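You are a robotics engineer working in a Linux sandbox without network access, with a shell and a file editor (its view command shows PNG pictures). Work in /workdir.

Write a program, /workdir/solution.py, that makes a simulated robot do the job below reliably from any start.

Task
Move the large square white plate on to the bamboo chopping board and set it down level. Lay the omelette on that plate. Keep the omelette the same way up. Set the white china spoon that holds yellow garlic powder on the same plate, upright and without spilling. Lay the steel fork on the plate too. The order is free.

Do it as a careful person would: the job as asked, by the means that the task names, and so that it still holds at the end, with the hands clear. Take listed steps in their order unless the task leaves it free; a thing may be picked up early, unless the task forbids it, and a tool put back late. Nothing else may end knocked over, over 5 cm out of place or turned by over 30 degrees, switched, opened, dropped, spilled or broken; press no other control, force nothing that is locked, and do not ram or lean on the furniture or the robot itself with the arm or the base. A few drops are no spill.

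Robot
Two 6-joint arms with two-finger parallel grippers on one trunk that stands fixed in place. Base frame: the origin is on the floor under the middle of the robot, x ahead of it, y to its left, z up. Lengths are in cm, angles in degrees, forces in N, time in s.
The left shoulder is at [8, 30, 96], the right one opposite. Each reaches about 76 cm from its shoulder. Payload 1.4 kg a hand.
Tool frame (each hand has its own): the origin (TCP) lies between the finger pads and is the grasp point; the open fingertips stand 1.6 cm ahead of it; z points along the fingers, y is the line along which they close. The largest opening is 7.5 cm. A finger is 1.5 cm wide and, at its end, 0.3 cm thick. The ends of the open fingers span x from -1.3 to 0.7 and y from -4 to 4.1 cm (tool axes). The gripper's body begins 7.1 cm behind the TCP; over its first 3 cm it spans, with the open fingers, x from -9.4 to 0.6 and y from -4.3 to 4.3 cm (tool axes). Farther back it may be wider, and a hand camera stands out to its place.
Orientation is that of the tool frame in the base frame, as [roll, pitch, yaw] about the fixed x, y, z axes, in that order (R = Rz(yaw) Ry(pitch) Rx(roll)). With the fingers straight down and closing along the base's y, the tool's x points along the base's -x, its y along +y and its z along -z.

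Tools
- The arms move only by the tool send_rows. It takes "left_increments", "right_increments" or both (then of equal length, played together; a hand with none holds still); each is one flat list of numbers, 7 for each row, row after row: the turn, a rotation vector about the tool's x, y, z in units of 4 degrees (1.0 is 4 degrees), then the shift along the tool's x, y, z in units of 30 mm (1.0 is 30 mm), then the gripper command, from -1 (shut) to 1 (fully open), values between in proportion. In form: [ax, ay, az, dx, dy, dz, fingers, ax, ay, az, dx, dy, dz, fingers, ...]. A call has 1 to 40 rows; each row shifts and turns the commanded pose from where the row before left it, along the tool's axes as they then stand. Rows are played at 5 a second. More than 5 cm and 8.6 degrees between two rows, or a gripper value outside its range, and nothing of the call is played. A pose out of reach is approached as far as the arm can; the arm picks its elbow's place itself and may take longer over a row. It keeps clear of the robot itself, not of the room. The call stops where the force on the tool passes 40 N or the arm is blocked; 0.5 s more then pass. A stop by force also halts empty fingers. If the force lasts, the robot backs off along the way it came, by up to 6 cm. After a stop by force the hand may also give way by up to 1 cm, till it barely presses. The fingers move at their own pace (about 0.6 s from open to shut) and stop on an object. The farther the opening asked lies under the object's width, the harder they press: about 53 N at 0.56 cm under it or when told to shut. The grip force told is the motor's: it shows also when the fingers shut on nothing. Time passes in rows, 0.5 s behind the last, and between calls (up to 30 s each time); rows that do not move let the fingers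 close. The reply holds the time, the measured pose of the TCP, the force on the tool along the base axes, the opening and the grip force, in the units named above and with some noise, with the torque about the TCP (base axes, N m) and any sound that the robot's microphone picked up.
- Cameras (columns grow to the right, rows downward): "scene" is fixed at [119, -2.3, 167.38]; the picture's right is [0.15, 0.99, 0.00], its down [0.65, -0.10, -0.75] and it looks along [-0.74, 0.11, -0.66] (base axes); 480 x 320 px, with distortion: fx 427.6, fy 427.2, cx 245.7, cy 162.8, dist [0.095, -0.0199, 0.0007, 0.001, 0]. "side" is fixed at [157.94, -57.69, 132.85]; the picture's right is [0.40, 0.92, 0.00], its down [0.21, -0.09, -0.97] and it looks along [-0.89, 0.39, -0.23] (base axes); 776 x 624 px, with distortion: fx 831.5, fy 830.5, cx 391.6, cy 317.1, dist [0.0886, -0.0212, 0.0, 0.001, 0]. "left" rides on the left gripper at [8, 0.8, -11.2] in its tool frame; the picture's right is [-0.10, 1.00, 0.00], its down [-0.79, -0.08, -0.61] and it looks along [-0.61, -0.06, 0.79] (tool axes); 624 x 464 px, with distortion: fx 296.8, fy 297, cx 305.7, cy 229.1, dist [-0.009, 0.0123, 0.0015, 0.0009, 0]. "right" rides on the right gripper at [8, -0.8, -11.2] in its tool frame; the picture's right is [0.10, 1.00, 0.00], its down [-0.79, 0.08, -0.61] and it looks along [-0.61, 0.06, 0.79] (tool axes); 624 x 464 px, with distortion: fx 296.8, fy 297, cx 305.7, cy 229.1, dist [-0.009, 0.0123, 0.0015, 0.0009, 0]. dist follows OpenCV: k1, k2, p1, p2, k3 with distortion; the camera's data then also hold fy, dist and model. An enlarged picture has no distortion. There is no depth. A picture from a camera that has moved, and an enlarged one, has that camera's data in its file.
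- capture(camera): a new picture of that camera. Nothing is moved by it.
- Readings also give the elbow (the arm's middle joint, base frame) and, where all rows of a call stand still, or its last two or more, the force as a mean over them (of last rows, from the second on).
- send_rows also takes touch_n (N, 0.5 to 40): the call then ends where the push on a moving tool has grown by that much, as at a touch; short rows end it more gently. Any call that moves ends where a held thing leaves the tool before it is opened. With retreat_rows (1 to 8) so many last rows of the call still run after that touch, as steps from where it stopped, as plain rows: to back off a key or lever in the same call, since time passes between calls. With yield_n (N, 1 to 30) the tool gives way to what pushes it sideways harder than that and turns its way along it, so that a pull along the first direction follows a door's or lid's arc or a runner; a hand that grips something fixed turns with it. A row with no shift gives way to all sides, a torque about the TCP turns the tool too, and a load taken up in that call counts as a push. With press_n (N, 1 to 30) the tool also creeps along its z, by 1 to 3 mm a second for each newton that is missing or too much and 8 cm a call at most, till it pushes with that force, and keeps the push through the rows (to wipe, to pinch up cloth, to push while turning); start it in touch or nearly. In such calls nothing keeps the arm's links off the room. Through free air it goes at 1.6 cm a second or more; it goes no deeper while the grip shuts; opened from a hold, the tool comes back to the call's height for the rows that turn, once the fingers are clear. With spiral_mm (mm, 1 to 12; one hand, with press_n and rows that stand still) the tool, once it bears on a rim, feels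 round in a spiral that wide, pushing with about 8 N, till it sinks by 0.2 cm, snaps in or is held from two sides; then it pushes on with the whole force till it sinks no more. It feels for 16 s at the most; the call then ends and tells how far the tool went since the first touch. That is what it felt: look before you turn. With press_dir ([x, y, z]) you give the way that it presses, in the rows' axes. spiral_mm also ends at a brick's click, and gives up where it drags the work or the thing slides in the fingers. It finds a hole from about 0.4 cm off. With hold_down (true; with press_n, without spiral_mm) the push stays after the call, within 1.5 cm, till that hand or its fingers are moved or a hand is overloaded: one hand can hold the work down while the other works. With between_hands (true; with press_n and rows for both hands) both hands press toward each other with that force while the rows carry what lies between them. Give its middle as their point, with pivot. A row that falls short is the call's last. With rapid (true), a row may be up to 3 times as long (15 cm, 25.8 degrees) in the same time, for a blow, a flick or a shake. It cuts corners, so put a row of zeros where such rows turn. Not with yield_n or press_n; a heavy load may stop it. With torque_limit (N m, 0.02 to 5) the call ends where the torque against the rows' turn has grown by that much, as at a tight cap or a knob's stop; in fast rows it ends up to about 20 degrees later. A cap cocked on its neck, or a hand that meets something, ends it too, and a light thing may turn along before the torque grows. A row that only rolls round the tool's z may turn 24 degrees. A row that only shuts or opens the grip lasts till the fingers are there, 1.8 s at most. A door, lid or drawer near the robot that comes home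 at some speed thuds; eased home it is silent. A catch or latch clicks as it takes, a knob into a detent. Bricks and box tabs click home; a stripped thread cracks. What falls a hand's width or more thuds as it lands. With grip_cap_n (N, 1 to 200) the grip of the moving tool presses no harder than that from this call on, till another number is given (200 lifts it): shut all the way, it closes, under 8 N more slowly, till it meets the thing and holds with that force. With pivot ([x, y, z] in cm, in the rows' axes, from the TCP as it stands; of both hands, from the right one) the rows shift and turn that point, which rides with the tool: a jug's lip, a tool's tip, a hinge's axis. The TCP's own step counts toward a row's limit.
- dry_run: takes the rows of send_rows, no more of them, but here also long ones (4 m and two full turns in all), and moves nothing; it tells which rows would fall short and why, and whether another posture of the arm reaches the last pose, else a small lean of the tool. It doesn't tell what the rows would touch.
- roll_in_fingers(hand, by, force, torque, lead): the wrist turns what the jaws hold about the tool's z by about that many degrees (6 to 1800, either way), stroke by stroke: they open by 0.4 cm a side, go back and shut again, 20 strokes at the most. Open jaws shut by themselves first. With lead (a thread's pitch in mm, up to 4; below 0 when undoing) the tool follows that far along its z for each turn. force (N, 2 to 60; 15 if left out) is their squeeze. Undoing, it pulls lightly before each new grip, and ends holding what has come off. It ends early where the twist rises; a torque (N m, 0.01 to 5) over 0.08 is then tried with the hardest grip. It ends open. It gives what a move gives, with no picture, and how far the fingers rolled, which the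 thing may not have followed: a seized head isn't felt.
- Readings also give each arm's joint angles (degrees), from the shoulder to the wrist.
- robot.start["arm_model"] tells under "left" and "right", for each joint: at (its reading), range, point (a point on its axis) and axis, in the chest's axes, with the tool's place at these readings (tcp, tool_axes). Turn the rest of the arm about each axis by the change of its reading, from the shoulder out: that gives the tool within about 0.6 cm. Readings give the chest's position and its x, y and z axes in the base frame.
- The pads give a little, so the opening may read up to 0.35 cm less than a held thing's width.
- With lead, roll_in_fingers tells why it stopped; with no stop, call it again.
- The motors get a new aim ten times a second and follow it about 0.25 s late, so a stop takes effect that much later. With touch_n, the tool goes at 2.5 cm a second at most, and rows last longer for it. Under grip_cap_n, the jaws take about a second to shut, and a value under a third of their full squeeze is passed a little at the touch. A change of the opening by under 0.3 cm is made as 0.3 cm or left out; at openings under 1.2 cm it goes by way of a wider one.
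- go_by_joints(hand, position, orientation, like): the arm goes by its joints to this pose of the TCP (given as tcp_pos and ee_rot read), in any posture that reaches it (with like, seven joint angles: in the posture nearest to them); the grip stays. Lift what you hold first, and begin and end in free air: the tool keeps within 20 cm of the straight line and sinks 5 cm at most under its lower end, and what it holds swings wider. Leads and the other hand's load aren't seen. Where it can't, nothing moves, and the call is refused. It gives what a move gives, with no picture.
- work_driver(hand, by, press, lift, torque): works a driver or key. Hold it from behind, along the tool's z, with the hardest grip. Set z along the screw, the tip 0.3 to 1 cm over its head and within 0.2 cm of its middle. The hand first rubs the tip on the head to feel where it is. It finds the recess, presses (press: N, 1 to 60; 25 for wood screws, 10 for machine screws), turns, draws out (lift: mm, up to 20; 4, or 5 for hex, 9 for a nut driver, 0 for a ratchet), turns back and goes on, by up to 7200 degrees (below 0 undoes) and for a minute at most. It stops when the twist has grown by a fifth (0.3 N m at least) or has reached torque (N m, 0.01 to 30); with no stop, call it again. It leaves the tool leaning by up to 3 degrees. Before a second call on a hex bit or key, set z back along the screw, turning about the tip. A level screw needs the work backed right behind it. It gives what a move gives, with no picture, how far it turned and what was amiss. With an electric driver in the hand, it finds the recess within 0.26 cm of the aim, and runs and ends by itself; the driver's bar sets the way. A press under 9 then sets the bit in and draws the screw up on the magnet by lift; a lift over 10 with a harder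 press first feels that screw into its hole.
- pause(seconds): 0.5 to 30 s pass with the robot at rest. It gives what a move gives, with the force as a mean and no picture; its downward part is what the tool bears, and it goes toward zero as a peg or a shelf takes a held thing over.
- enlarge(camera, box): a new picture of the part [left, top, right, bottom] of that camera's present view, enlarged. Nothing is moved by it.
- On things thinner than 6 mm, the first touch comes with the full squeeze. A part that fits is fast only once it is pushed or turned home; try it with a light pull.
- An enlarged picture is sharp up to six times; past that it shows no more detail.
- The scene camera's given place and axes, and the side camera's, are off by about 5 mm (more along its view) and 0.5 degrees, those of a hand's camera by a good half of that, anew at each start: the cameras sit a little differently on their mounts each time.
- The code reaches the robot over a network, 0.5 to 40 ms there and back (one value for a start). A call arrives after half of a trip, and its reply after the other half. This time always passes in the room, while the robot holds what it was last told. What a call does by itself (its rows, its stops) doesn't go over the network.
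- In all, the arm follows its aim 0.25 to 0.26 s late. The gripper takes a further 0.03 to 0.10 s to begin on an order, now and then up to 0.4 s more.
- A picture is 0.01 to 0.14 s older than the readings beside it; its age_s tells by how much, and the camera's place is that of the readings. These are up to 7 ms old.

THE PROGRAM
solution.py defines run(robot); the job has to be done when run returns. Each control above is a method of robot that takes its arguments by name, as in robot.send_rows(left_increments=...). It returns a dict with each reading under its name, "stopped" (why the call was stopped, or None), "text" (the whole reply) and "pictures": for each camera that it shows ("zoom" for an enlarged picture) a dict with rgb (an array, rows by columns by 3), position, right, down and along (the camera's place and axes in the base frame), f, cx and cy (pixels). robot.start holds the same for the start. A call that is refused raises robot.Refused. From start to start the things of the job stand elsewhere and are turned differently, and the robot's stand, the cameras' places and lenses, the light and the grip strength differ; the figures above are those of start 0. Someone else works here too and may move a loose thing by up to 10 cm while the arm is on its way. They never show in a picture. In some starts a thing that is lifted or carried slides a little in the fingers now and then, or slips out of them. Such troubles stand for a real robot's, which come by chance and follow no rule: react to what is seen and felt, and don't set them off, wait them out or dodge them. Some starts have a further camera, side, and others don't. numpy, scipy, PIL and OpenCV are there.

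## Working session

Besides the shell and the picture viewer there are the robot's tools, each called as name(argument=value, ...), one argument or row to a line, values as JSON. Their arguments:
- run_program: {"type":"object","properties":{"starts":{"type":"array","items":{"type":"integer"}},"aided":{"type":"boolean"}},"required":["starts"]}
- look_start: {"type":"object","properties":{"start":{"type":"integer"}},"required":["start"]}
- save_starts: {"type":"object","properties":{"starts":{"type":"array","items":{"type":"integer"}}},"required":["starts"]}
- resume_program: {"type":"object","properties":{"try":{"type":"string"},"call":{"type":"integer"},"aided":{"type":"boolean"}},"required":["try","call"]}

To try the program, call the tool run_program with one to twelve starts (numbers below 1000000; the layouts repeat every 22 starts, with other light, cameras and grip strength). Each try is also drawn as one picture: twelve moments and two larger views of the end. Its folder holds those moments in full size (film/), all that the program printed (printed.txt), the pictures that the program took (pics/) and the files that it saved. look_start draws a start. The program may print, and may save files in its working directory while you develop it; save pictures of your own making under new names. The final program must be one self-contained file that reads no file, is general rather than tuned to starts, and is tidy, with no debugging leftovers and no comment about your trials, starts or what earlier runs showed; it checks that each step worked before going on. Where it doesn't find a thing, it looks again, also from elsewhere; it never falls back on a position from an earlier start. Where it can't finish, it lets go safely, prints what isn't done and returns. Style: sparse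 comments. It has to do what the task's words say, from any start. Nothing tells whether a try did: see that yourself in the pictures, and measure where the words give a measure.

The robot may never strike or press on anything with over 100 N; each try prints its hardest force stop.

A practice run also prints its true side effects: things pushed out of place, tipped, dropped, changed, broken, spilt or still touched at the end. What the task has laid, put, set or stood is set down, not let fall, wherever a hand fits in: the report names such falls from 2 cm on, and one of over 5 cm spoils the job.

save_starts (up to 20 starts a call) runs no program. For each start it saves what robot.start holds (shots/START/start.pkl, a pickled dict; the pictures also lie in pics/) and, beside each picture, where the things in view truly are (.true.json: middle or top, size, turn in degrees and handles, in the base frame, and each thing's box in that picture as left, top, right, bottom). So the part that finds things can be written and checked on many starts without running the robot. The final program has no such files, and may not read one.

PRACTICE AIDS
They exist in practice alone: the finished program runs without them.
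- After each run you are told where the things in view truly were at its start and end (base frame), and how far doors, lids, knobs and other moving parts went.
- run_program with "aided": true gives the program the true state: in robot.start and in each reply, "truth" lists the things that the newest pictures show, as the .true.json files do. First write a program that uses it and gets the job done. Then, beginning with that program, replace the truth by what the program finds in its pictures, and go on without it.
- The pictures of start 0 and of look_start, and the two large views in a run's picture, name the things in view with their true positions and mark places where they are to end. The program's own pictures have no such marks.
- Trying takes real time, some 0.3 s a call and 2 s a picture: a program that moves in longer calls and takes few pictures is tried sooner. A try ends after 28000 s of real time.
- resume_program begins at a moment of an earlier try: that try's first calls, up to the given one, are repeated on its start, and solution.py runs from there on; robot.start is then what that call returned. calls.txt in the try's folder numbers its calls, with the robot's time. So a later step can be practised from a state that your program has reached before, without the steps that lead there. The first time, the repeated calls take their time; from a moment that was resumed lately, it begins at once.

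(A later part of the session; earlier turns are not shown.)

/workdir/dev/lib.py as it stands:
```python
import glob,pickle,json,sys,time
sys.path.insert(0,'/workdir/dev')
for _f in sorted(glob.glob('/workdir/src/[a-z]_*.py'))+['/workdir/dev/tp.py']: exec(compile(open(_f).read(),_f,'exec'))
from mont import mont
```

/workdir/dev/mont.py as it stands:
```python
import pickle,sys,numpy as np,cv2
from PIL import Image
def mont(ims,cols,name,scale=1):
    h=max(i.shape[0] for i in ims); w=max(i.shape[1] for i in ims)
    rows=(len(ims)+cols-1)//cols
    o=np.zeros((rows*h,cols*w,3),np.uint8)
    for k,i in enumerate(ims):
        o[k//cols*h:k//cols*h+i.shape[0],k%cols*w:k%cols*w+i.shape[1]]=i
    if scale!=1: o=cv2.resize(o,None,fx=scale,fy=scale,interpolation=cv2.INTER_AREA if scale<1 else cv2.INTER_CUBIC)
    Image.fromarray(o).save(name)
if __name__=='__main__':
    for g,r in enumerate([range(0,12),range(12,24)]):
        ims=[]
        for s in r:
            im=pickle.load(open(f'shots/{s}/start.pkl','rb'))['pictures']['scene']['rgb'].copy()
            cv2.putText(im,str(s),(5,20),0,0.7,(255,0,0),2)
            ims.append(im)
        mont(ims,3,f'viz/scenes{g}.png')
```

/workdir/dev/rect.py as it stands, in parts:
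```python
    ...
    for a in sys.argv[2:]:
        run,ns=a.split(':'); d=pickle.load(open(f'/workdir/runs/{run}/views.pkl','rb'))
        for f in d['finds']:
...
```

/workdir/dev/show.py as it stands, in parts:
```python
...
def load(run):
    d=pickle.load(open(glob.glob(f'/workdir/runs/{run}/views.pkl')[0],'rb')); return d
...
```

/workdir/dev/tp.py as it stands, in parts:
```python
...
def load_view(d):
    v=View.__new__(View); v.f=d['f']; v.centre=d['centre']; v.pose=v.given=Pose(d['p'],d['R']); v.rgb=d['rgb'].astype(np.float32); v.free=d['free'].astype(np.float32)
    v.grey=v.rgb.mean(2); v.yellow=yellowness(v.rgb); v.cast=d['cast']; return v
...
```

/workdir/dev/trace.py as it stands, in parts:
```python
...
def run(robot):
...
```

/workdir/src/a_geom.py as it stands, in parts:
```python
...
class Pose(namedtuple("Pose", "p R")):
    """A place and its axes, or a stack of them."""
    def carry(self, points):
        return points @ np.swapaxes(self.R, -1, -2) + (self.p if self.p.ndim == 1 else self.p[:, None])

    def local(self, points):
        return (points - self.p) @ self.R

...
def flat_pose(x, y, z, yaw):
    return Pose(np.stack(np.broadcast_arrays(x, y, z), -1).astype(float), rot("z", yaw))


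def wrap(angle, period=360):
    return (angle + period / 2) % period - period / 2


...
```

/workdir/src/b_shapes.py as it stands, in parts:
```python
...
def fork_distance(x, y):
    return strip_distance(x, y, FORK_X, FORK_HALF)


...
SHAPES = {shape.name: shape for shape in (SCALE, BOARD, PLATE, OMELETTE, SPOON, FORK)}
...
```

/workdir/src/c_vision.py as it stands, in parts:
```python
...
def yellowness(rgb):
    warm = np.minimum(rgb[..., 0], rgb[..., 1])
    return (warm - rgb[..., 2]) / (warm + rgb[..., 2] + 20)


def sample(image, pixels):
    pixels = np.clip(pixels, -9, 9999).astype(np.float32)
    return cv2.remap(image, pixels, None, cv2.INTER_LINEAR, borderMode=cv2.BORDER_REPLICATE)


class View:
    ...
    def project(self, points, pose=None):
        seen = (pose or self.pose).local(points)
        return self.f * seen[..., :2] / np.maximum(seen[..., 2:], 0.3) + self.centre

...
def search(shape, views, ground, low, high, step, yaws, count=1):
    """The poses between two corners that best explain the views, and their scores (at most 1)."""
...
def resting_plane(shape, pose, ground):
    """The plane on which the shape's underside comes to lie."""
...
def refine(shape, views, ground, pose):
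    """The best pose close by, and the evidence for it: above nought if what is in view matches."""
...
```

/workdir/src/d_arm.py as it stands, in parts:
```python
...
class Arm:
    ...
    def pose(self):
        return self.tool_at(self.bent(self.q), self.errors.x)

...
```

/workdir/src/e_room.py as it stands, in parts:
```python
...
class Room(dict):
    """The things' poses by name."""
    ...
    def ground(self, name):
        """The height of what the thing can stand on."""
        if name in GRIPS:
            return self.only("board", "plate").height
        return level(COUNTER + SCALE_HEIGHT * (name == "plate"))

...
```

run_program(
  starts=[1,3,5,6,7,8,9,10,11,13,14,15],
  aided=true,
)

```text
start 1: the program ran to its end; ended at 527 s after 236 calls; force stops 0; side effects: none; picture: runs/013_start1/film.png
truly, at the start (base frame, cm): square dinner plate middle [55.0, -22.0, 93.1], turned -90.0 degrees; chopping board top [55.7, 0.5, 91.7], turned 0.0 degrees; omelette middle [51.5, 23.0, 91.0]; china garlic spoon middle [58.8, 29.0, 91.4], turned 113.0 degrees; fork middle [41.5, 28.7, 91.1], turned -78.0 degrees; kitchen scale middle [53.0, -22.0, 90.9], turned -90.0 degrees; top right island drawer middle [62.7, -28.0, 77.9], slid to 0.0 (shut 0.0, open 47.5); bamboo chopping board middle [54.0, 3.0, 90.9], turned 0.0 degrees; island cupboard door middle [42.9, 29.9, 51.0], turned to 0.0 degrees (shut 0.0, open 108.0); second right island drawer middle [62.7, -28.0, 63.5], slid to 0.0 (shut 0.0, open 47.5)
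truly, at the end (base frame, cm): square dinner plate middle [53.7, 1.9, 93.0], turned -92.0 degrees; chopping board top [55.7, 0.5, 91.7], turned 0.0 degrees; omelette middle [49.9, -0.3, 93.5]; china garlic spoon middle [58.8, 4.3, 94.3], turned 134.0 degrees; fork middle [53.3, 9.6, 94.9], turned -25.0 degrees; kitchen scale tare button middle [44.4, -27.5, 91.9], slid to -0.0 (shut 0.0, open 0.2); kitchen scale middle [53.0, -22.0, 90.9], turned -90.0 degrees
truly, parts that move: top right island drawer slides from 0 (shut) to 475 (open) mm: 0 at the start, 0 to 0 on the way, 0 at the end; island cupboard door turns from 0 (shut) to 108 (open) degrees: 0 at the start, 0 to 0 on the way, 0 at the end; second right island drawer slides from 0 (shut) to 475 (open) mm: 0 at the start, 0 to 0 on the way, 0 at the end; kitchen scale tare button slides from 0 (shut) to 2 (open) mm: -0 at the start, -0 to -0 on the way, -0 at the end
 or cannot be taken
#208 next_thing . !! Lost the fork is not to be found, or cannot be taken
#212 next_thing . !! Lost the fork is not to be found, or cannot be taken
#216 next_thing . !! Lost the fork is not to be found, or cannot be taken
#220 next_thing . !! Lost the fork is not to be found, or cannot be taken
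#224 next_thing . !! Lost the fork is not to be found, or cannot be taken
#228 next_thing . !! Lost the fork is not to be found, or cannot be taken
#232 next_thing . !! Lost the fork is not to be found, or cannot be taken
#236 next_thing . !! Lost the fork is not to be found, or cannot be taken
Not done: the fork is not on the plate (the fork is not to be found, or cannot be taken)
real 1438

start 3: the program ran to its end; ended at 313 s after 160 calls; force stops 0; side effects: none; picture: runs/013_start3/film.png
truly, at the start (base frame, cm): square dinner plate middle [55.0, -7.0, 93.1], turned -90.0 degrees; chopping board top [55.7, 15.5, 91.7], turned 0.0 degrees; omelette middle [51.5, 38.0, 91.0]; china garlic spoon middle [62.0, 39.9, 91.4], turned -90.0 degrees; fork middle [43.0, 42.0, 91.1], turned -90.0 degrees; kitchen scale tare button middle [44.4, -12.5, 91.9], slid to -0.0 (shut 0.0, open 0.2); bamboo chopping board middle [54.0, 18.0, 90.9], turned 0.0 degrees; kitchen scale middle [53.0, -7.0, 90.9], turned -90.0 degrees; top right island drawer middle [62.7, -13.0, 77.9], slid to 0.0 (shut 0.0, open 47.5); island cupboard door middle [42.9, 44.9, 51.0], turned to 0.0 degrees (shut 0.0, open 108.0); second right island drawer middle [62.7, -13.0, 63.5], slid to 0.0 (shut 0.0, open 47.5)
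truly, at the end (base frame, cm): square dinner plate middle [55.5, 18.3, 93.0], turned -89.0 degrees; chopping board top [55.7, 15.5, 91.7], turned 0.0 degrees; omelette middle [53.8, 14.6, 93.5]; china garlic spoon middle [57.9, 22.5, 93.9], turned 164.0 degrees; fork middle [55.9, 19.1, 94.2], turned -13.0 degrees; kitchen scale tare button middle [44.4, -12.5, 91.9], slid to -0.0 (shut 0.0, open 0.2); bamboo chopping board middle [54.0, 18.0, 90.9], turned 0.0 degrees; kitchen scale middle [53.0, -7.0, 90.9], turned -90.0 degrees
truly, parts that move: kitchen scale tare button slides from 0 (shut) to 2 (open) mm: -0 at the start, -0 to -0 on the way, -0 at the end; top right island drawer slides from 0 (shut) to 475 (open) mm: 0 at the start, 0 to 0 on the way, 0 at the end; island cupboard door turns from 0 (shut) to 108 (open) degrees: 0 at the start, 0 to 0 on the way, 0 at the end; second right island drawer slides from 0 (shut) to 475 (open) mm: 0 at the start, 0 to 0 on the way, 0 at the end
#120 lay . fork !! Lost the fork has been moved
real 735

start 5: the program ran to its end; ended at 452 s after 187 calls; force stops 0; side effects: none; picture: runs/013_start5/film.png
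truly, at the start (base frame, cm): square dinner plate middle [50.0, -12.0, 93.1], turned -90.0 degrees; chopping board top [50.7, 10.5, 91.7], turned 0.0 degrees; omelette middle [46.5, 33.0, 91.0]; china garlic spoon middle [48.3, 41.4, 91.4], turned 47.0 degrees; fork middle [35.0, 41.0, 91.1], turned -90.0 degrees; bamboo chopping board middle [49.0, 13.0, 90.9], turned 0.0 degrees; kitchen scale tare button middle [39.4, -17.5, 91.9], slid to -0.0 (shut 0.0, open 0.2); kitchen scale middle [48.0, -12.0, 90.9], turned -90.0 degrees
truly, at the end (base frame, cm): square dinner plate middle [50.9, 13.4, 93.0], turned -89.0 degrees; chopping board top [50.7, 10.5, 91.7], turned 0.0 degrees; omelette middle [48.5, 9.6, 93.5]; china garlic spoon middle [51.3, 18.0, 93.9], turned -20.0 degrees; fork middle [35.0, 41.0, 91.1], turned -90.0 degrees; kitchen scale tare button middle [39.4, -17.5, 91.9], slid to -0.0 (shut 0.0, open 0.2); bamboo chopping board middle [49.0, 13.0, 90.9], turned 0.0 degrees; kitchen scale middle [48.0, -12.0, 90.9], turned -90.0 degrees
truly, parts that move: kitchen scale tare button slides from 0 (shut) to 2 (open) mm: -0 at the start, -0 to -0 on the way, -0 at the end; top right island drawer slides from 0 (shut) to 475 (open) mm: 0 at the start, 0 to 0 on the way, 0 at the end; second right island drawer slides from 0 (shut) to 475 (open) mm: 0 at the start, 0 to 0 on the way, 0 at the end
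 or cannot be taken
#159 next_thing . !! Lost the fork is not to be found, or cannot be taken
#163 next_thing . !! Lost the fork is not to be found, or cannot be taken
#167 next_thing . !! Lost the fork is not to be found, or cannot be taken
#171 next_thing . !! Lost the fork is not to be found, or cannot be taken
#175 next_thing . !! Lost the fork is not to be found, or cannot be taken
#179 next_thing . !! Lost the fork is not to be found, or cannot be taken
#183 next_thing . !! Lost the fork is not to be found, or cannot be taken
#187 next_thing . !! Lost the fork is not to be found, or cannot be taken
Not done: the fork is not on the plate (the fork is not to be found, or cannot be taken)
real 1270

start 6: the program ran to its end; ended at 257 s after 139 calls; force stops 0; side effects: none; picture: runs/013_start6/film.png
truly, at the start (base frame, cm): square dinner plate middle [50.0, -12.0, 93.1], turned -90.0 degrees; chopping board top [50.7, 10.5, 91.7], turned 0.0 degrees; omelette middle [46.5, 33.0, 91.0]; china garlic spoon middle [55.1, 38.8, 91.4], turned -90.0 degrees; fork middle [43.9, 44.9, 91.1], turned 70.0 degrees; bamboo chopping board middle [49.0, 13.0, 90.9], turned 0.0 degrees; kitchen scale tare button middle [39.4, -17.5, 91.9], slid to -0.0 (shut 0.0, open 0.2); kitchen scale middle [48.0, -12.0, 90.9], turned -90.0 degrees
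truly, at the end (base frame, cm): square dinner plate middle [49.1, 11.5, 93.0], turned -89.0 degrees; chopping board top [50.7, 10.5, 91.7], turned 0.0 degrees; omelette middle [46.6, 8.0, 93.5]; china garlic spoon middle [52.2, 14.9, 93.9], turned 152.0 degrees; fork middle [49.4, 12.1, 94.1], turned -33.0 degrees; kitchen scale tare button middle [39.4, -17.5, 91.9], slid to -0.0 (shut 0.0, open 0.2); kitchen scale middle [48.0, -12.0, 90.9], turned -90.0 degrees; bamboo chopping board middle [49.0, 13.0, 90.9], turned 0.0 degrees
truly, parts that move: kitchen scale tare button slides from 0 (shut) to 2 (open) mm: -0 at the start, -0 to -0 on the way, -0 at the end; top right island drawer slides from 0 (shut) to 475 (open) mm: 0 at the start, 0 to 0 on the way, 0 at the end; second right island drawer slides from 0 (shut) to 475 (open) mm: 0 at the start, 0 to 0 on the way, 0 at the end; island cupboard door turns from 0 (shut) to 108 (open) degrees: 0 at the start, 0 to 0 on the way, 0 at the end

real 597

start 7: the program ran to its end; ended at 251 s after 141 calls; force stops 0; side effects: none; picture: runs/013_start7/film.png
truly, at the start (base frame, cm): square dinner plate middle [50.0, -12.0, 93.1], turned -90.0 degrees; chopping board top [50.7, 10.5, 91.7], turned 0.0 degrees; omelette middle [46.5, 33.0, 91.0]; china garlic spoon middle [52.1, 29.6, 91.4], turned -136.0 degrees; fork middle [41.3, 41.4, 91.1], turned 177.0 degrees; bamboo chopping board middle [49.0, 13.0, 90.9], turned 0.0 degrees; kitchen scale tare button middle [39.4, -17.5, 91.9], slid to -0.0 (shut 0.0, open 0.2); kitchen scale middle [48.0, -12.0, 90.9], turned -90.0 degrees
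truly, at the end (base frame, cm): square dinner plate middle [50.9, 11.7, 93.0], turned -90.0 degrees; chopping board top [50.7, 10.5, 91.7], turned 0.0 degrees; omelette middle [50.3, 7.3, 93.6]; china garlic spoon middle [53.9, 15.6, 93.9], turned 158.0 degrees; fork middle [50.1, 12.6, 94.3], turned 158.0 degrees; kitchen scale tare button middle [39.4, -17.5, 91.9], slid to -0.0 (shut 0.0, open 0.2); kitchen scale middle [48.0, -12.0, 90.9], turned -90.0 degrees; bamboo chopping board middle [49.0, 13.0, 90.9], turned 0.0 degrees
truly, parts that move: kitchen scale tare button slides from 0 (shut) to 2 (open) mm: -0 at the start, -0 to -0 on the way, -0 at the end; top right island drawer slides from 0 (shut) to 475 (open) mm: 0 at the start, 0 to 0 on the way, 0 at the end; second right island drawer slides from 0 (shut) to 475 (open) mm: 0 at the start, 0 to 0 on the way, 0 at the end; island cupboard door turns from 0 (shut) to 108 (open) degrees: 0 at the start, 0 to 0 on the way, 0 at the end

real 571

start 8: the program ran to its end; ended at 300 s after 158 calls; force stops 0; side effects: none; picture: runs/013_start8/film.png
truly, at the start (base frame, cm): square dinner plate middle [50.0, -12.0, 93.1], turned -90.0 degrees; chopping board top [50.7, 10.5, 91.7], turned 0.0 degrees; omelette middle [46.5, 33.0, 91.0]; china garlic spoon middle [55.4, 36.6, 91.4], turned -45.0 degrees; fork middle [36.4, 38.3, 91.1], turned -98.0 degrees; bamboo chopping board middle [49.0, 13.0, 90.9], turned 0.0 degrees; kitchen scale tare button middle [39.4, -17.5, 91.9], slid to -0.0 (shut 0.0, open 0.2); kitchen scale middle [48.0, -12.0, 90.9], turned -90.0 degrees
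truly, at the end (base frame, cm): square dinner plate middle [49.3, 11.3, 93.0], turned -90.0 degrees; chopping board top [50.7, 10.5, 91.7], turned 0.0 degrees; omelette middle [48.4, 6.9, 93.6]; china garlic spoon middle [49.6, 16.0, 93.9], turned -21.0 degrees; fork middle [48.4, 12.1, 94.3], turned 158.0 degrees; kitchen scale tare button middle [39.4, -17.5, 91.9], slid to -0.0 (shut 0.0, open 0.2); bamboo chopping board middle [49.0, 13.0, 90.9], turned 0.0 degrees; kitchen scale middle [48.0, -12.0, 90.9], turned -90.0 degrees
truly, parts that move: kitchen scale tare button slides from 0 (shut) to 2 (open) mm: -0 at the start, -0 to -0 on the way, -0 at the end; top right island drawer slides from 0 (shut) to 475 (open) mm: 0 at the start, 0 to 0 on the way, 0 at the end; second right island drawer slides from 0 (shut) to 475 (open) mm: 0 at the start, 0 to 0 on the way, 0 at the end; island cupboard door turns from 0 (shut) to 108 (open) degrees: 0 at the start, 0 to 0 on the way, 0 at the end
#118 lay . fork !! Lost the fork has been moved
real 710

start 9: the program ran to its end; ended at 257 s after 143 calls; force stops 0; side effects: none; picture: runs/013_start9/film.png
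truly, at the start (base frame, cm): square dinner plate middle [50.0, -12.0, 93.1], turned -90.0 degrees; chopping board top [50.7, 10.5, 91.7], turned 0.0 degrees; omelette middle [46.5, 33.0, 91.0]; china garlic spoon middle [56.4, 43.0, 91.4], turned 178.0 degrees; fork middle [42.7, 47.6, 91.1], turned -74.0 degrees; bamboo chopping board middle [49.0, 13.0, 90.9], turned 0.0 degrees; kitchen scale tare button middle [39.4, -17.5, 91.9], slid to -0.0 (shut 0.0, open 0.2); kitchen scale middle [48.0, -12.0, 90.9], turned -90.0 degrees
truly, at the end (base frame, cm): square dinner plate middle [51.1, 12.8, 93.0], turned -94.0 degrees; chopping board top [50.7, 10.5, 91.7], turned 0.0 degrees; omelette middle [50.3, 8.3, 93.6]; china garlic spoon middle [54.2, 16.5, 93.9], turned 159.0 degrees; fork middle [51.6, 13.0, 94.1], turned 155.0 degrees; kitchen scale tare button middle [39.4, -17.5, 91.9], slid to -0.0 (shut 0.0, open 0.2); kitchen scale middle [48.0, -12.0, 90.9], turned -90.0 degrees; bamboo chopping board middle [49.0, 13.0, 90.9], turned 0.0 degrees
truly, parts that move: kitchen scale tare button slides from 0 (shut) to 2 (open) mm: -0 at the start, -0 to -0 on the way, -0 at the end; top right island drawer slides from 0 (shut) to 475 (open) mm: 0 at the start, 0 to 0 on the way, 0 at the end; second right island drawer slides from 0 (shut) to 475 (open) mm: 0 at the start, 0 to 0 on the way, 0 at the end

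real 615

start 10: the program ran to its end; ended at 452 s after 188 calls; force stops 0; side effects: none; picture: runs/013_start10/film.png
truly, at the start (base frame, cm): square dinner plate middle [50.0, -12.0, 93.1], turned -90.0 degrees; chopping board top [50.7, 10.5, 91.7], turned 0.0 degrees; omelette middle [46.5, 33.0, 91.0]; china garlic spoon middle [55.0, 39.7, 91.4], turned 38.0 degrees; fork middle [37.5, 43.9, 91.1], turned 83.0 degrees; bamboo chopping board middle [49.0, 13.0, 90.9], turned 0.0 degrees; kitchen scale tare button middle [39.4, -17.5, 91.9], slid to -0.0 (shut 0.0, open 0.2); kitchen scale middle [48.0, -12.0, 90.9], turned -90.0 degrees
truly, at the end (base frame, cm): square dinner plate middle [49.4, 12.0, 93.0], turned -91.0 degrees; chopping board top [50.7, 10.5, 91.7], turned 0.0 degrees; omelette middle [48.2, 7.5, 93.6]; china garlic spoon middle [49.8, 16.6, 93.9], turned -25.0 degrees; fork middle [37.5, 43.9, 91.1], turned 83.0 degrees; kitchen scale tare button middle [39.4, -17.5, 91.9], slid to -0.0 (shut 0.0, open 0.2); bamboo chopping board middle [49.0, 13.0, 90.9], turned 0.0 degrees; kitchen scale middle [48.0, -12.0, 90.9], turned -90.0 degrees
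truly, parts that move: kitchen scale tare button slides from 0 (shut) to 2 (open) mm: -0 at the start, -0 to -0 on the way, -0 at the end; top right island drawer slides from 0 (shut) to 475 (open) mm: 0 at the start, 0 to 0 on the way, 0 at the end; second right island drawer slides from 0 (shut) to 475 (open) mm: 0 at the start, 0 to 0 on the way, 0 at the end; island cupboard door turns from 0 (shut) to 108 (open) degrees: 0 at the start, 0 to 0 on the way, 0 at the end
 or cannot be taken
#160 next_thing . !! Lost the fork is not to be found, or cannot be taken
#164 next_thing . !! Lost the fork is not to be found, or cannot be taken
#168 next_thing . !! Lost the fork is not to be found, or cannot be taken
#172 next_thing . !! Lost the fork is not to be found, or cannot be taken
#176 next_thing . !! Lost the fork is not to be found, or cannot be taken
#180 next_thing . !! Lost the fork is not to be found, or cannot be taken
#184 next_thing . !! Lost the fork is not to be found, or cannot be taken
#188 next_thing . !! Lost the fork is not to be found, or cannot be taken
Not done: the fork is not on the plate (the fork is not to be found, or cannot be taken)
real 1306

start 11: the program ran to its end; ended at 314 s after 167 calls; force stops 0; side effects: none; picture: runs/013_start11/film.png
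truly, at the start (base frame, cm): square dinner plate middle [50.0, -12.0, 93.1], turned -90.0 degrees; chopping board top [50.7, 10.5, 91.7], turned 0.0 degrees; omelette middle [46.5, 33.0, 91.0]; china garlic spoon middle [54.3, 29.4, 91.4], turned -143.0 degrees; fork middle [39.8, 44.7, 91.1], turned 51.0 degrees; bamboo chopping board middle [49.0, 13.0, 90.9], turned 0.0 degrees; kitchen scale tare button middle [39.4, -17.5, 91.9], slid to -0.0 (shut 0.0, open 0.2); kitchen scale middle [48.0, -12.0, 90.9], turned -90.0 degrees
truly, at the end (base frame, cm): square dinner plate middle [49.6, 11.2, 93.0], turned -92.0 degrees; chopping board top [50.7, 10.5, 91.7], turned 0.0 degrees; omelette middle [48.8, 7.1, 93.5]; china garlic spoon middle [51.6, 16.1, 93.9], turned 178.0 degrees; fork middle [50.1, 11.9, 94.2], turned -24.0 degrees; kitchen scale tare button middle [39.4, -17.5, 91.9], slid to -0.0 (shut 0.0, open 0.2); kitchen scale middle [48.0, -12.0, 90.9], turned -90.0 degrees; bamboo chopping board middle [49.0, 13.0, 90.9], turned 0.0 degrees
truly, parts that move: kitchen scale tare button slides from 0 (shut) to 2 (open) mm: -0 at the start, -0 to -0 on the way, -0 at the end; top right island drawer slides from 0 (shut) to 475 (open) mm: 0 at the start, 0 to 0 on the way, 0 at the end; second right island drawer slides from 0 (shut) to 475 (open) mm: 0 at the start, 0 to 0 on the way, 0 at the end; island cupboard door turns from 0 (shut) to 108 (open) degrees: 0 at the start, 0 to 0 on the way, 0 at the end
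   #99 stopped in row 8 (left hand): the held thing left the tool; the commanded pose is now the measured one 
#99 lay . spoon !! Stopped stopped in row 8 (left hand): the held thing left the tool; the commanded pose is n
real 770

start 13: the program ran to its end; ended at 443 s after 187 calls; force stops 0; side effects: none; picture: runs/013_start13/film.png
truly, at the start (base frame, cm): square dinner plate middle [50.0, -12.0, 93.1], turned -90.0 degrees; chopping board top [50.7, 10.5, 91.7], turned 0.0 degrees; omelette middle [46.5, 33.0, 91.0]; china garlic spoon middle [50.6, 43.3, 91.4], turned -153.0 degrees; fork middle [37.2, 40.0, 91.1], turned -97.0 degrees; bamboo chopping board middle [49.0, 13.0, 90.9], turned 0.0 degrees; kitchen scale tare button middle [39.4, -17.5, 91.9], slid to -0.0 (shut 0.0, open 0.2); kitchen scale middle [48.0, -12.0, 90.9], turned -90.0 degrees
truly, at the end (base frame, cm): square dinner plate middle [49.1, 11.5, 93.0], turned -90.0 degrees; chopping board top [50.7, 10.5, 91.7], turned 0.0 degrees; omelette middle [48.2, 7.0, 93.6]; china garlic spoon middle [52.1, 15.1, 93.9], turned 158.0 degrees; fork middle [37.2, 40.0, 91.1], turned -97.0 degrees; kitchen scale tare button middle [39.4, -17.5, 91.9], slid to -0.0 (shut 0.0, open 0.2); kitchen scale middle [48.0, -12.0, 90.9], turned -90.0 degrees; bamboo chopping board middle [49.0, 13.0, 90.9], turned 0.0 degrees
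truly, parts that move: kitchen scale tare button slides from 0 (shut) to 2 (open) mm: -0 at the start, -0 to -0 on the way, -0 at the end; top right island drawer slides from 0 (shut) to 475 (open) mm: 0 at the start, 0 to 0 on the way, 0 at the end; second right island drawer slides from 0 (shut) to 475 (open) mm: 0 at the start, 0 to 0 on the way, 0 at the end; island cupboard door turns from 0 (shut) to 108 (open) degrees: 0 at the start, 0 to 0 on the way, 0 at the end
 or cannot be taken
#159 next_thing . !! Lost the fork is not to be found, or cannot be taken
#163 next_thing . !! Lost the fork is not to be found, or cannot be taken
#167 next_thing . !! Lost the fork is not to be found, or cannot be taken
#171 next_thing . !! Lost the fork is not to be found, or cannot be taken
#175 next_thing . !! Lost the fork is not to be found, or cannot be taken
#179 next_thing . !! Lost the fork is not to be found, or cannot be taken
#183 next_thing . !! Lost the fork is not to be found, or cannot be taken
#187 next_thing . !! Lost the fork is not to be found, or cannot be taken
Not done: the fork is not on the plate (the fork is not to be found, or cannot be taken)
real 1299

start 14: the program ran to its end; ended at 454 s after 189 calls; force stops 0; side effects: none; picture: runs/013_start14/film.png
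truly, at the start (base frame, cm): square dinner plate middle [50.0, -12.0, 93.1], turned -90.0 degrees; chopping board top [50.7, 10.5, 91.7], turned 0.0 degrees; omelette middle [46.5, 33.0, 91.0]; china garlic spoon middle [54.7, 43.5, 91.4], turned -128.0 degrees; fork middle [39.5, 36.7, 91.1], turned 61.0 degrees; bamboo chopping board middle [49.0, 13.0, 90.9], turned 0.0 degrees; kitchen scale tare button middle [39.4, -17.5, 91.9], slid to -0.0 (shut 0.0, open 0.2); kitchen scale middle [48.0, -12.0, 90.9], turned -90.0 degrees
truly, at the end (base frame, cm): square dinner plate middle [50.8, 11.0, 93.0], turned -91.0 degrees; chopping board top [50.7, 10.5, 91.7], turned 0.0 degrees; omelette middle [48.0, 7.2, 93.6]; china garlic spoon middle [53.8, 14.6, 93.9], turned 155.0 degrees; fork middle [39.5, 36.7, 91.1], turned 61.0 degrees; kitchen scale tare button middle [39.4, -17.5, 91.9], slid to -0.0 (shut 0.0, open 0.2); kitchen scale middle [48.0, -12.0, 90.9], turned -90.0 degrees; bamboo chopping board middle [49.0, 13.0, 90.9], turned 0.0 degrees
truly, parts that move: kitchen scale tare button slides from 0 (shut) to 2 (open) mm: -0 at the start, -0 to -0 on the way, -0 at the end; top right island drawer slides from 0 (shut) to 475 (open) mm: 0 at the start, 0 to 0 on the way, 0 at the end; second right island drawer slides from 0 (shut) to 475 (open) mm: 0 at the start, 0 to 0 on the way, 0 at the end; island cupboard door turns from 0 (shut) to 108 (open) degrees: 0 at the start, 0 to 0 on the way, 0 at the end
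 or cannot be taken
#161 next_thing . !! Lost the fork is not to be found, or cannot be taken
#165 next_thing . !! Lost the fork is not to be found, or cannot be taken
#169 next_thing . !! Lost the fork is not to be found, or cannot be taken
#173 next_thing . !! Lost the fork is not to be found, or cannot be taken
#177 next_thing . !! Lost the fork is not to be found, or cannot be taken
#181 next_thing . !! Lost the fork is not to be found, or cannot be taken
#185 next_thing . !! Lost the fork is not to be found, or cannot be taken
#189 next_thing . !! Lost the fork is not to be found, or cannot be taken
Not done: the fork is not on the plate (the fork is not to be found, or cannot be taken)
real 1286

start 15: the program ran to its end; ended at 483 s after 210 calls; force stops 0; side effects: none; picture: runs/013_start15/film.png
truly, at the start (base frame, cm): square dinner plate middle [50.0, -12.0, 93.1], turned -90.0 degrees; chopping board top [50.7, 10.5, 91.7], turned 0.0 degrees; omelette middle [46.5, 33.0, 91.0]; china garlic spoon middle [56.9, 41.3, 91.4], turned 45.0 degrees; fork middle [41.1, 46.8, 91.1], turned 69.0 degrees; bamboo chopping board middle [49.0, 13.0, 90.9], turned 0.0 degrees; kitchen scale tare button middle [39.4, -17.5, 91.9], slid to -0.0 (shut 0.0, open 0.2); kitchen scale middle [48.0, -12.0, 90.9], turned -90.0 degrees
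truly, at the end (base frame, cm): square dinner plate middle [49.3, 11.8, 93.0], turned -90.0 degrees; chopping board top [50.7, 10.5, 91.7], turned 0.0 degrees; omelette middle [46.8, 8.2, 93.6]; china garlic spoon middle [49.9, 16.7, 93.9], turned -29.0 degrees; fork middle [41.1, 46.8, 91.1], turned 69.0 degrees; kitchen scale tare button middle [39.4, -17.5, 91.9], slid to -0.0 (shut 0.0, open 0.2); kitchen scale middle [48.0, -12.0, 90.9], turned -90.0 degrees; bamboo chopping board middle [49.0, 13.0, 90.9], turned 0.0 degrees
truly, parts that move: kitchen scale tare button slides from 0 (shut) to 2 (open) mm: -0 at the start, -0 to -0 on the way, -0 at the end; top right island drawer slides from 0 (shut) to 475 (open) mm: 0 at the start, 0 to 0 on the way, 0 at the end; second right island drawer slides from 0 (shut) to 475 (open) mm: 0 at the start, 0 to 0 on the way, 0 at the end
 or cannot be taken
#182 next_thing . !! Lost the fork is not to be found, or cannot be taken
#186 next_thing . !! Lost the fork is not to be found, or cannot be taken
#190 next_thing . !! Lost the fork is not to be found, or cannot be taken
#194 next_thing . !! Lost the fork is not to be found, or cannot be taken
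#198 next_thing . !! Lost the fork is not to be found, or cannot be taken
#202 next_thing . !! Lost the fork is not to be found, or cannot be taken
#206 next_thing . !! Lost the fork is not to be found, or cannot be taken
#210 next_thing . !! Lost the fork is not to be found, or cannot be taken
Not done: the fork is not on the plate (the fork is not to be found, or cannot be taken)
real 1258
```

```bash
cd /workdir && for s in 5 10 13; do echo == $s; grep -E "find|laying_plan|lay " runs/013_start$s/trace.txt | cut -c1-150 | awk 'NR>9' | head -34 | tail -14; done; echo; sed -n '/#9[0-9] /,/#112 /p' runs/013_start11/trace.txt | cut -c1-160 | head -50
```

```text
== 5
#91 find spoon 2v (48.36 42.68 90.00 y45) score 0.40 off [-0.09 -0.19  0.  ] -2
#96 find spoon 2v (48.20 42.84 90.00 y49) score 0.31 off [-0.4   0.12  0.  ] 4
#100 find spoon 2v (51.83 17.65 93.95 y-21) score 0.38 off [-0.01  0.02  0.05] -1
#109 find spoon 2v (51.92 17.46 92.80 y-22) score 0.40 off [ 0.08 -0.06  0.4 ] -1
#109 lay . spoon
#109 laying_plan . left fork
#114 find fork 3v (57.65 -12.50 90.03 y89) score 0.18 off [ 23.73 -53.69   0.03] 180
#115 find fork 1v (57.75 -12.30 90.03 y89) score 0.18 off [ 23.83 -53.49   0.03] 179
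#115 laying_plan . left fork
#118 find fork 3v (57.65 -12.50 90.03 y89) score 0.18 off [ 23.73 -53.69   0.03] 180
#119 find fork 1v (57.75 -12.60 90.03 y89) score 0.18 off [ 23.83 -53.79   0.03] 180
#119 laying_plan . left fork
#122 find fork 3v (57.65 -12.50 90.03 y89) score 0.18 off [ 23.73 -53.69   0.03] 180
#123 find fork 1v (57.75 -12.60 90.03 y89) score 0.18 off [ 23.83 -53.79   0.03] 180
== 10
#92 find spoon 2v (54.96 40.36 90.00 y36) score 0.36 off [0.24 0.01 0.  ] -3
#97 find spoon 2v (55.20 39.88 90.00 y33) score 0.25 off [ 0.22 -0.09  0.  ] -3
#101 find spoon 2v (50.05 15.64 93.80 y-21) score 0.32 off [ 0.09  0.3  -0.  ] 4
#110 find spoon 2v (49.83 15.24 92.80 y-26) score 0.33 off [-0.14 -0.1   0.4 ] -1
#110 lay . spoon
#110 laying_plan . left fork
#115 find fork 3v (48.90 -21.15 90.03 y0) score 0.33 off [ 13.13 -64.41   0.03] -84
#116 find fork 1v (46.25 -21.30 90.03 y-2) score 0.34 off [ 10.48 -64.56   0.03] -85
#116 laying_plan . left fork
#119 find fork 3v (46.35 -21.35 90.03 y-2) score 0.34 off [ 10.58 -64.61   0.03] -85
#120 find fork 1v (47.15 -21.35 90.03 y-178) score 0.34 off [ 11.38 -64.61   0.03] 99
#120 laying_plan . left fork
#123 find fork 3v (48.80 -21.25 90.03 y0) score 0.33 off [ 13.03 -64.51   0.03] -84
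#124 find fork 1v (48.95 -21.25 90.03 y0) score 0.34 off [ 13.18 -64.51   0.03] -84
== 13
#90 find spoon 2v (49.88 42.96 90.00 y-152) score 0.38 off [-0.02 -0.02  0.  ] 1
#95 find spoon 2v (50.04 42.80 90.00 y-151) score 0.38 off [0.03 0.04 0.  ] 1
#99 find spoon 2v (51.32 16.42 94.07 y159) score 0.32 off [ 0.16  0.05 -0.13] 1
#109 find spoon 2v (51.24 16.55 92.80 y157) score 0.32 off [0.08 0.29 0.4 ] -1
#109 lay . spoon
#109 laying_plan . left fork
#114 find fork 3v (47.70 -3.25 90.03 y1) score 0.23 off [  9.61 -43.83   0.03] 99
#115 find fork 1v (47.50 -3.15 90.03 y1) score 0.23 off [  9.41 -43.73   0.03] 99
#115 laying_plan . left fork
#118 find fork 3v (47.50 -3.25 90.03 y1) score 0.23 off [  9.41 -43.83   0.03] 99
#119 find fork 1v (47.35 -3.20 90.03 y1) score 0.22 off [  9.26 -43.78   0.03] 99
#119 laying_plan . left fork
#122 find fork 3v (47.50 -3.25 90.03 y1) score 0.23 off [  9.41 -43.83   0.03] 99
#123 find fork 1v (48.50 -3.10 90.03 y2) score 0.23 off [ 10.41 -43.68   0.03] 100

#91 find spoon 2v (52.72 28.04 90.00 y-143) score 0.42 off [-0.04 -0.13  0.  ] -1
#92 glide miss [-0.04 -0.07 -0.13] [ 0.   0.3 -0.6] z=92.49 bias [ 0.07  0.21 -0.36  0.52 -0.14 -0.43] F=[2.8, -1.0, 1.0] o=5.99
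#93 glide miss [ 0.11 -0.11  0.44] [-0.1 -0.1  0.1] z=92.36 bias [ 0.07  0.21 -0.36  0.52 -0.14 -0.43] F=[1.1, -0.3, 0.8] o=5.99
#94 lower miss [-0.   -0.11 -0.08] [-0.2  0.1  0.1] z=91.84 bias [ 0.07  0.21 -0.36  0.52 -0.14 -0.43] F=[1.4, 0.0, 0.1] o=5.99
      TRUE #95 china garlic spoon [54.3, 29.5, 91.5] yaw -144.0 tilt 1
#95 grip (0, 15) o=3.96 f=13.8 z=91.57
#97 find spoon 2v (52.64 28.12 90.00 y-143) score 0.36 off [-0.1  -0.17  0.1 ] 0
#97 look_at_hold (0.36 0.01 1.57 y10)
      TRUE #98 china garlic spoon [54.2, 29.5, 95.0] yaw -144.0 tilt 1
#98 glide miss [-0.02  0.19  0.05] [-0.  -0.   0.4] z=95.13 bias [ 0.06  0.23 -0.31  0.42 -0.14 -0.42] F=[-5.5, 0.5, -1.9] o=3.96
      TRUE #99 china garlic spoon [52.7, 26.6, 91.4] yaw -158.0 tilt 0
   #99 stopped in row 8 (left hand): the held thing left the tool; the commanded pose is now the measured one | left joints allow a turn about the tool's z of: 
#99 lay . spoon !! Stopped stopped in row 8 (left hand): the held thing left the tool; the commanded pose is now the measured one
#100 grip (5.0,) o=5.03 f=0.0 z=96.30
#101 glide miss [-0.09 -0.16  0.29] [-0.1 -0.3 -0.2] z=99.19 bias [0. 0. 0. 0. 0. 0.] F=[-5.7, 0.0, -4.1] o=5.03
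#102 glide miss [-0.02  0.27  0.3 ] [-0.1 -0.3 -0.1] z=102.42 bias [-0.19  0.28  0.06 -0.01 -0.16 -0.36] F=[-5.5, 1.7, -2.7] o=5.03
#102 let_go .
#102 recover .
#104 travel miss [ 0.02 -0.07  0.03] [-0.1  0.5  0.2] z=105.03 bias [-0.   -0.08  0.35 -0.33  0.04  0.09] F=[2.1, -1.0, 2.2] o=5.03
#107 find spoon 3v (51.00 25.80 90.00 y-160) score 0.39 off [0.04 0.05 0.  ] -3
#108 find spoon 1v (51.00 25.80 90.00 y-160) score 0.40 off [0.04 0.05 0.  ] -3
#108 find fork 3v (39.75 44.05 90.03 y53) score 0.33 off [ 0.24 -0.34  0.03] 1
#109 find fork 1v (39.70 44.00 90.03 y52) score 0.35 off [ 0.19 -0.39  0.03] 0
#109 seek . .
#109 laying_plan . left spoon -> plan m=-4.79 lean=10 bank=-8 hold=(0.19 0.04 2.33 y41) place=(50.19 15.92 92.80 y177)
#109 laying_plan . left fork -> plan m=-0.24 lean=20 bank=0 hold=(-2.29 0.00 1.90 y-180) place=(49.98 11.66 93.65 y-23)
#109 next_thing . -> fork
#110 grip (7.5,) o=7.51 f=0.1 z=104.91
#110 laying_plan . left fork -> plan m=-0.24 lean=20 bank=0 hold=(-2.29 0.00 1.90 y-180) place=(49.98 11.66 93.65 y-23)
#112 travel miss [-0.12  0.02  0.03] [-0.2 -0.2 -0.2] z=97.78 bias [-0.08  0.17  0.1  -0.23 -0.24 -0.2 ] F=[-2.2, -0.2, -1.8] o=7.51
```

```bash
cd /workdir && cat > dev/fk1.py <<'EOF'
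# dataset of rectified patches (true pose and hard negatives) for one shape
from lib import *
import multiprocessing as mp
cv2.setNumThreads(1)
name=sys.argv[1]; sh=SHAPES[name]
H=0.1; X,Y=np.meshgrid(np.arange(-14,14.01,H),np.arange(-5,5.01,H),indexing='ij')
def cut(views,pose,plane):
    xy=pose.carry(np.stack([X,Y,0*X],-1).reshape(-1,3)).reshape(*X.shape,3)
    xy[...,2]=plane(xy[...,0],xy[...,1])+sh.top(X,Y); out=[]
    for v in views:
        px=v.project(xy); st=[np.linalg.norm(np.gradient(px,axis=a),axis=2) for a in (0,1)]
        tr=sample(v.free,px)*np.minimum(np.sqrt(st[0]*st[1]),2.0)**0.5
        if tr[40:-40,35:-35].mean()>0.03: out.append((sample(v.rgb,px).round().astype(np.uint8),tr.astype(np.float16),v.cast))
    return out
def job(run):
    d=pickle.load(open(run+'/views.pkl','rb')); out=[]; last=[]
    for f in d['finds']:
        if f['name']!=name or not f['truth'] or f.get('held',len(f['ids'])==1): continue
        key=(len(f['ids']),tuple(np.round(f['truth'][0])),tuple(np.round(np.array(f['low'])/3)),tuple(np.round(d['views'][f['ids'][0]]['p']/2)))
        if key in last: continue
        last.append(key)
        room=Room({k:Pose(*v) for k,v in f['room'].items()}); views=[load_view(d['views'][i]) for i in f['ids']]; g=room.ground(name); t=Pose(*f['truth'])
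        inside=(t.p[:2]>f['low']).all() and (t.p[:2]<f['high']).all()
        rec=dict(run=run[-11:],n=f['n'],nv=len(views),z=t.p[2],pos=None,neg=[])
        if inside:
            rec['pos']=cut(views,t,resting_plane(sh,t,g))
            fl=t@flat_pose(0,0,0,180); rec['neg'].append(('flip',cut(views,fl,resting_plane(sh,fl,g))))
        for p,_ in search(sh,views,g,f['low'],f['high'],sh.step,np.arange(0,sh.period,sh.stride),6):
            p,e=refine(sh,views,g,p)
            if np.hypot(*t.local(p.p)[:2])>3 or abs(wrap(p.yaw-t.yaw,sh.period))>25 and e>-0.25:
                if e>-0.25: rec['neg'].append((f'{p.p.round()} {p.yaw:.0f}',cut(views,p,resting_plane(sh,p,g))))
        out.append(rec)
    return out
runs=sorted(sum([glob.glob('/workdir/runs/'+r) for r in sys.argv[2:]],[]))
with mp.Pool(2) as p: R=sum(p.map(job,runs,1),[])
pickle.dump(R,open(f'/workdir/viz/{name}_set.pkl','wb')); print(len(R),sum(r['pos'] is not None for r in R),sum(len(r['neg']) for r in R))
EOF
cd dev && time python3 fk1.py fork '013_*' && ls -la ../viz/fork_set.pkl
```

```text
80 70 463
-rw-r--r-- 1 agent agent 124411066 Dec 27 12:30 ../viz/fork_set.pkl
real	3m4.485s
user	5m55.988s
sys	0m1.557s
```

```bash
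cd /workdir && cat > dev/fk2.py <<'EOF'
from lib import *
from scipy.optimize import minimize
H=0.1; X,Y=np.meshgrid(np.arange(-14,14.01,H),np.arange(-5,5.01,H),indexing='ij')
D=fork_distance(X,Y); gx,gy=np.gradient(D); N=(gx+1j*gy); N=(N/np.maximum(abs(N),1e-9))**2
def feats(rgb,cast,step=H):
    rgb=cv2.GaussianBlur(rgb.astype(np.float32),(0,0),0.7); blur=lambda a,cm:cv2.GaussianBlur(a,(0,0),cm/step)
    yellow=np.clip((yellowness(rgb)-cast-0.07)/0.04,-1,1); grey=rgb.mean(2)
    ground=cv2.medianBlur(grey.astype(np.uint8),2*round(2.2/step)+1); rel=(grey-ground)/(ground+20.0)
    L=np.log(grey+20); sx,sy=np.gradient(L,step); S=sx+1j*sy
    fine=L-blur(L,0.25); fx,fy=np.gradient(fine,step); F=fx+1j*fy
    o={'steel':np.clip(abs(rel)/0.07,0,2)*(yellow<0)-1,'steel2':np.clip(abs(rel)/0.14,0,2)*(yellow<0)-1,'yellow':yellow}
    for t in (0.008,0.016): o[f'busy{t}']=np.clip(blur(abs(fine),0.12)/t,0,2)-1
    for t in (0.06,0.2,0.5): o[f'E{t}']=S**2/(abs(S)**2+t*t)
    for t in (0.05,0.12): o[f'F{t}']=F**2/(abs(F)**2+t*t)
    return o
ring=(D>0.4)&(D<1.1); inn=D<0; con=abs(D)<0.06
G={'in_h':inn&(X<2.8),'in_p':inn&(X>=2.8)&(X<6),'in_t':inn&(X>=6),'r_h':ring&(X>-9.75)&(X<0),'r_n':ring&(X>=0)&(X<4),'r_head':ring&(X>=4)&(X<9.75),
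   'end_h':(X<-10.1)&(X>-12)&(abs(Y)<0.8),'end_t':(X>10.1)&(X<12)&(abs(Y)<1.2)}
O={'c_h':(con&(X>-9)&(X<2),N),'c_n':(con&(X>=2)&(X<5),N),'c_head':(con&(X>=5)&(X<9.6),N),'c_end':(con&(X<=-9),N),'c_tip':(con&(X>=9.6),N),
   'tines':(inn&(X>6.2)&(abs(Y)<0.9),-np.ones_like(N)),'o_end_h':(G['end_h'],-np.ones_like(N)),'o_end_t':(G['end_t'],-np.ones_like(N)),'o_ring':(ring&(abs(X)<9.75),-np.ones_like(N))}
def vec(cuts,shifts):
    fs=[feats(r,c) for r,t,c in cuts]; ts=[cv2.erode(t.astype(np.float32),np.ones((3,3))) for r,t,c in cuts]; tot=np.maximum(sum(ts),0.3)
    L={k:sum(f[k]*t for f,t in zip(fs,ts))/tot for k in fs[0]}; seen=np.minimum(sum(ts)/0.3,1); out=[]; names=[]
    for di,dj in shifts:
        v=[]; names=[]
        for g,m in G.items():
            i,j=np.nonzero(m)
            for k in L:
                if k[0] not in 'EF': v.append(L[k][i+di,j+dj].mean()); names.append(g+':'+k)
        for g,(m,n) in O.items():
            i,j=np.nonzero(m)
            for k in L:
                if k[0] in 'EF': v.append((L[k][i+di,j+dj]*np.conj(n[m])).real.mean()); names.append(g+':'+k)
        i,j=np.nonzero(inn|ring); v.append(seen[i+di,j+dj].mean()); names.append('seen')
        out.append(v)
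    return np.array(out),names
if __name__=='__main__':
    R=pickle.load(open('/workdir/viz/fork_set.pkl','rb')); near=[(a,b) for a in (-4,0,4) for b in range(-4,5)]; out=[]
    for r in R:
        o=dict(run=r['run'],n=r['n'],nv=r['nv'],z=r['z'],pos=None,neg=[])
        if r['pos']:
            o['pos'],names=vec(r['pos'],near); o['neg'].append(('shift',vec(r['pos'],[(a,b) for a in (-18,18) for b in range(-4,5)])[0]))
        o['neg']+=[(k,vec(c,near)[0]) for k,c in r['neg'] if c]; out.append(o)
    pickle.dump((out,names),open('/workdir/viz/fork_vec.pkl','wb'))
EOF
cat > dev/fk3.py <<'EOF'
import pickle,numpy as np,sys
from scipy.optimize import minimize
R,names=pickle.load(open(f'/workdir/viz/{sys.argv[1]}_vec.pkl','rb'))
P=np.array([r['pos'] for r in R if r['pos'] is not None]); NK=[(i,k,v) for i,r in enumerate(R) for k,v in r['neg']]
pi={i:j for j,i in enumerate([i for i,r in enumerate(R) if r['pos'] is not None])}
Nn=np.array([np.resize(v,P.shape[1:]) for i,k,v in NK]); kind=np.array([k if k in('flip','shift') else 'other' for i,k,v in NK]); own=np.array([pi.get(i,-1) for i,k,v in NK])
def fit(idx,w0=None):
    w=np.zeros(len(idx)) if w0 is None else w0
    p,n=P[...,idx],Nn[...,idx]
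    def f(w):
        sp,sn=p@w,n@w; ap,an=sp.argmax(1),sn.argmax(1)
        if not w.any(): ap[:]=P.shape[1]//2
        xp,xn=p[np.arange(len(p)),ap],n[np.arange(len(n)),an]
        Z=np.vstack([xp,-xn[kind=='other'],(xp[own]-xn)[(own>=0)&(kind=='flip')],2*(xp[own]-xn)[(own>=0)&(kind=='shift')]])
        m=Z@w; return np.log1p(np.exp(2-m)).sum()+0.25*w@w, -(Z.T@(1/(1+np.exp(m-2))))+0.5*w
    w=w if w.any() else -1e-3*f(w)[1]
    r=minimize(f,w,jac=True,method='L-BFGS-B',options=dict(maxiter=60)); return r.x,r.fun
def report(idx,w):
    s=np.abs(w[1:]).sum(); w=w/s; sp,sn=(P[...,idx]@w).max(1),(Nn[...,idx]@w).max(1)
    print('  pos',np.percentile(sp,[0,5,50]).round(2),'other',np.percentile(sn[kind=='other'],[100,98,50]).round(2),*[f"{k} {np.percentile((sp[own]-sn)[(kind==k)&(own>=0)],[0,5,50]).round(2)}" for k in('flip','shift')])
    print('  ',', '.join(f'{names[i]} {x:.2f}' for i,x in zip(idx,w)))
if len(sys.argv)>2:
    for a in sys.argv[2:]:
        idx=[names.index(n) for n in ['seen']+a.split(',')]; w,l=fit(idx); print(round(l)); report(idx,w)
else:
    idx=[names.index('seen')]; w=np.zeros(1)
    for it in range(10):
        c=[(fit(idx+[i],np.r_[w,0] if it else None),i) for i in range(len(names)) if i not in idx]; (w,l),i=min(c,key=lambda a:a[0][1]); idx.append(i); print(it,names[i],round(l))
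        if it in(3,6,9): report(idx,w)
EOF
cd dev && time python3 fk2.py && time python3 fk3.py fork
```

```text
0 c_end:E0.2 311
1 in_t:busy0.016 236
2 c_end:F0.05 207
3 o_end_t:F0.12 185
  pos [-0.12 -0.02  0.11] other [ 0.09 -0.04 -0.24] flip [-0.07  0.06  0.3 ] shift [0.05 0.11 0.27]
   seen -0.39, c_end:E0.2 0.32, in_t:busy0.016 0.24, c_end:F0.05 0.24, o_end_t:F0.12 -0.20
4 c_head:F0.12 166
5 r_n:steel2 152
6 in_h:steel2 141
  pos [-0.07  0.01  0.12] other [ 0.08 -0.03 -0.23] flip [0.03 0.11 0.28] shift [0.05 0.07 0.19]
   seen -0.27, c_end:E0.2 0.22, in_t:busy0.016 0.13, c_end:F0.05 0.17, o_end_t:F0.12 -0.14, c_head:F0.12 0.15, r_n:steel2 0.11, in_h:steel2 0.08
7 r_head:steel2 130
8 end_h:yellow 122
9 end_h:busy0.008 109
  pos [-0.02  0.02  0.11] other [ 0.04 -0.05 -0.21] flip [0.03 0.1  0.25] shift [0.02 0.08 0.19]
   seen -0.15, c_end:E0.2 0.18, in_t:busy0.016 0.11, c_end:F0.05 0.13, o_end_t:F0.12 -0.12, c_head:F0.12 0.10, r_n:steel2 0.07, in_h:steel2 0.10, r_head:steel2 0.07, end_h:yellow 0.05, end_h:busy0.008 -0.06
real	1m25.926s
user	1m23.979s
sys	0m0.343s

real	0m8.636s
user	0m15.424s
sys	0m0.107s
```

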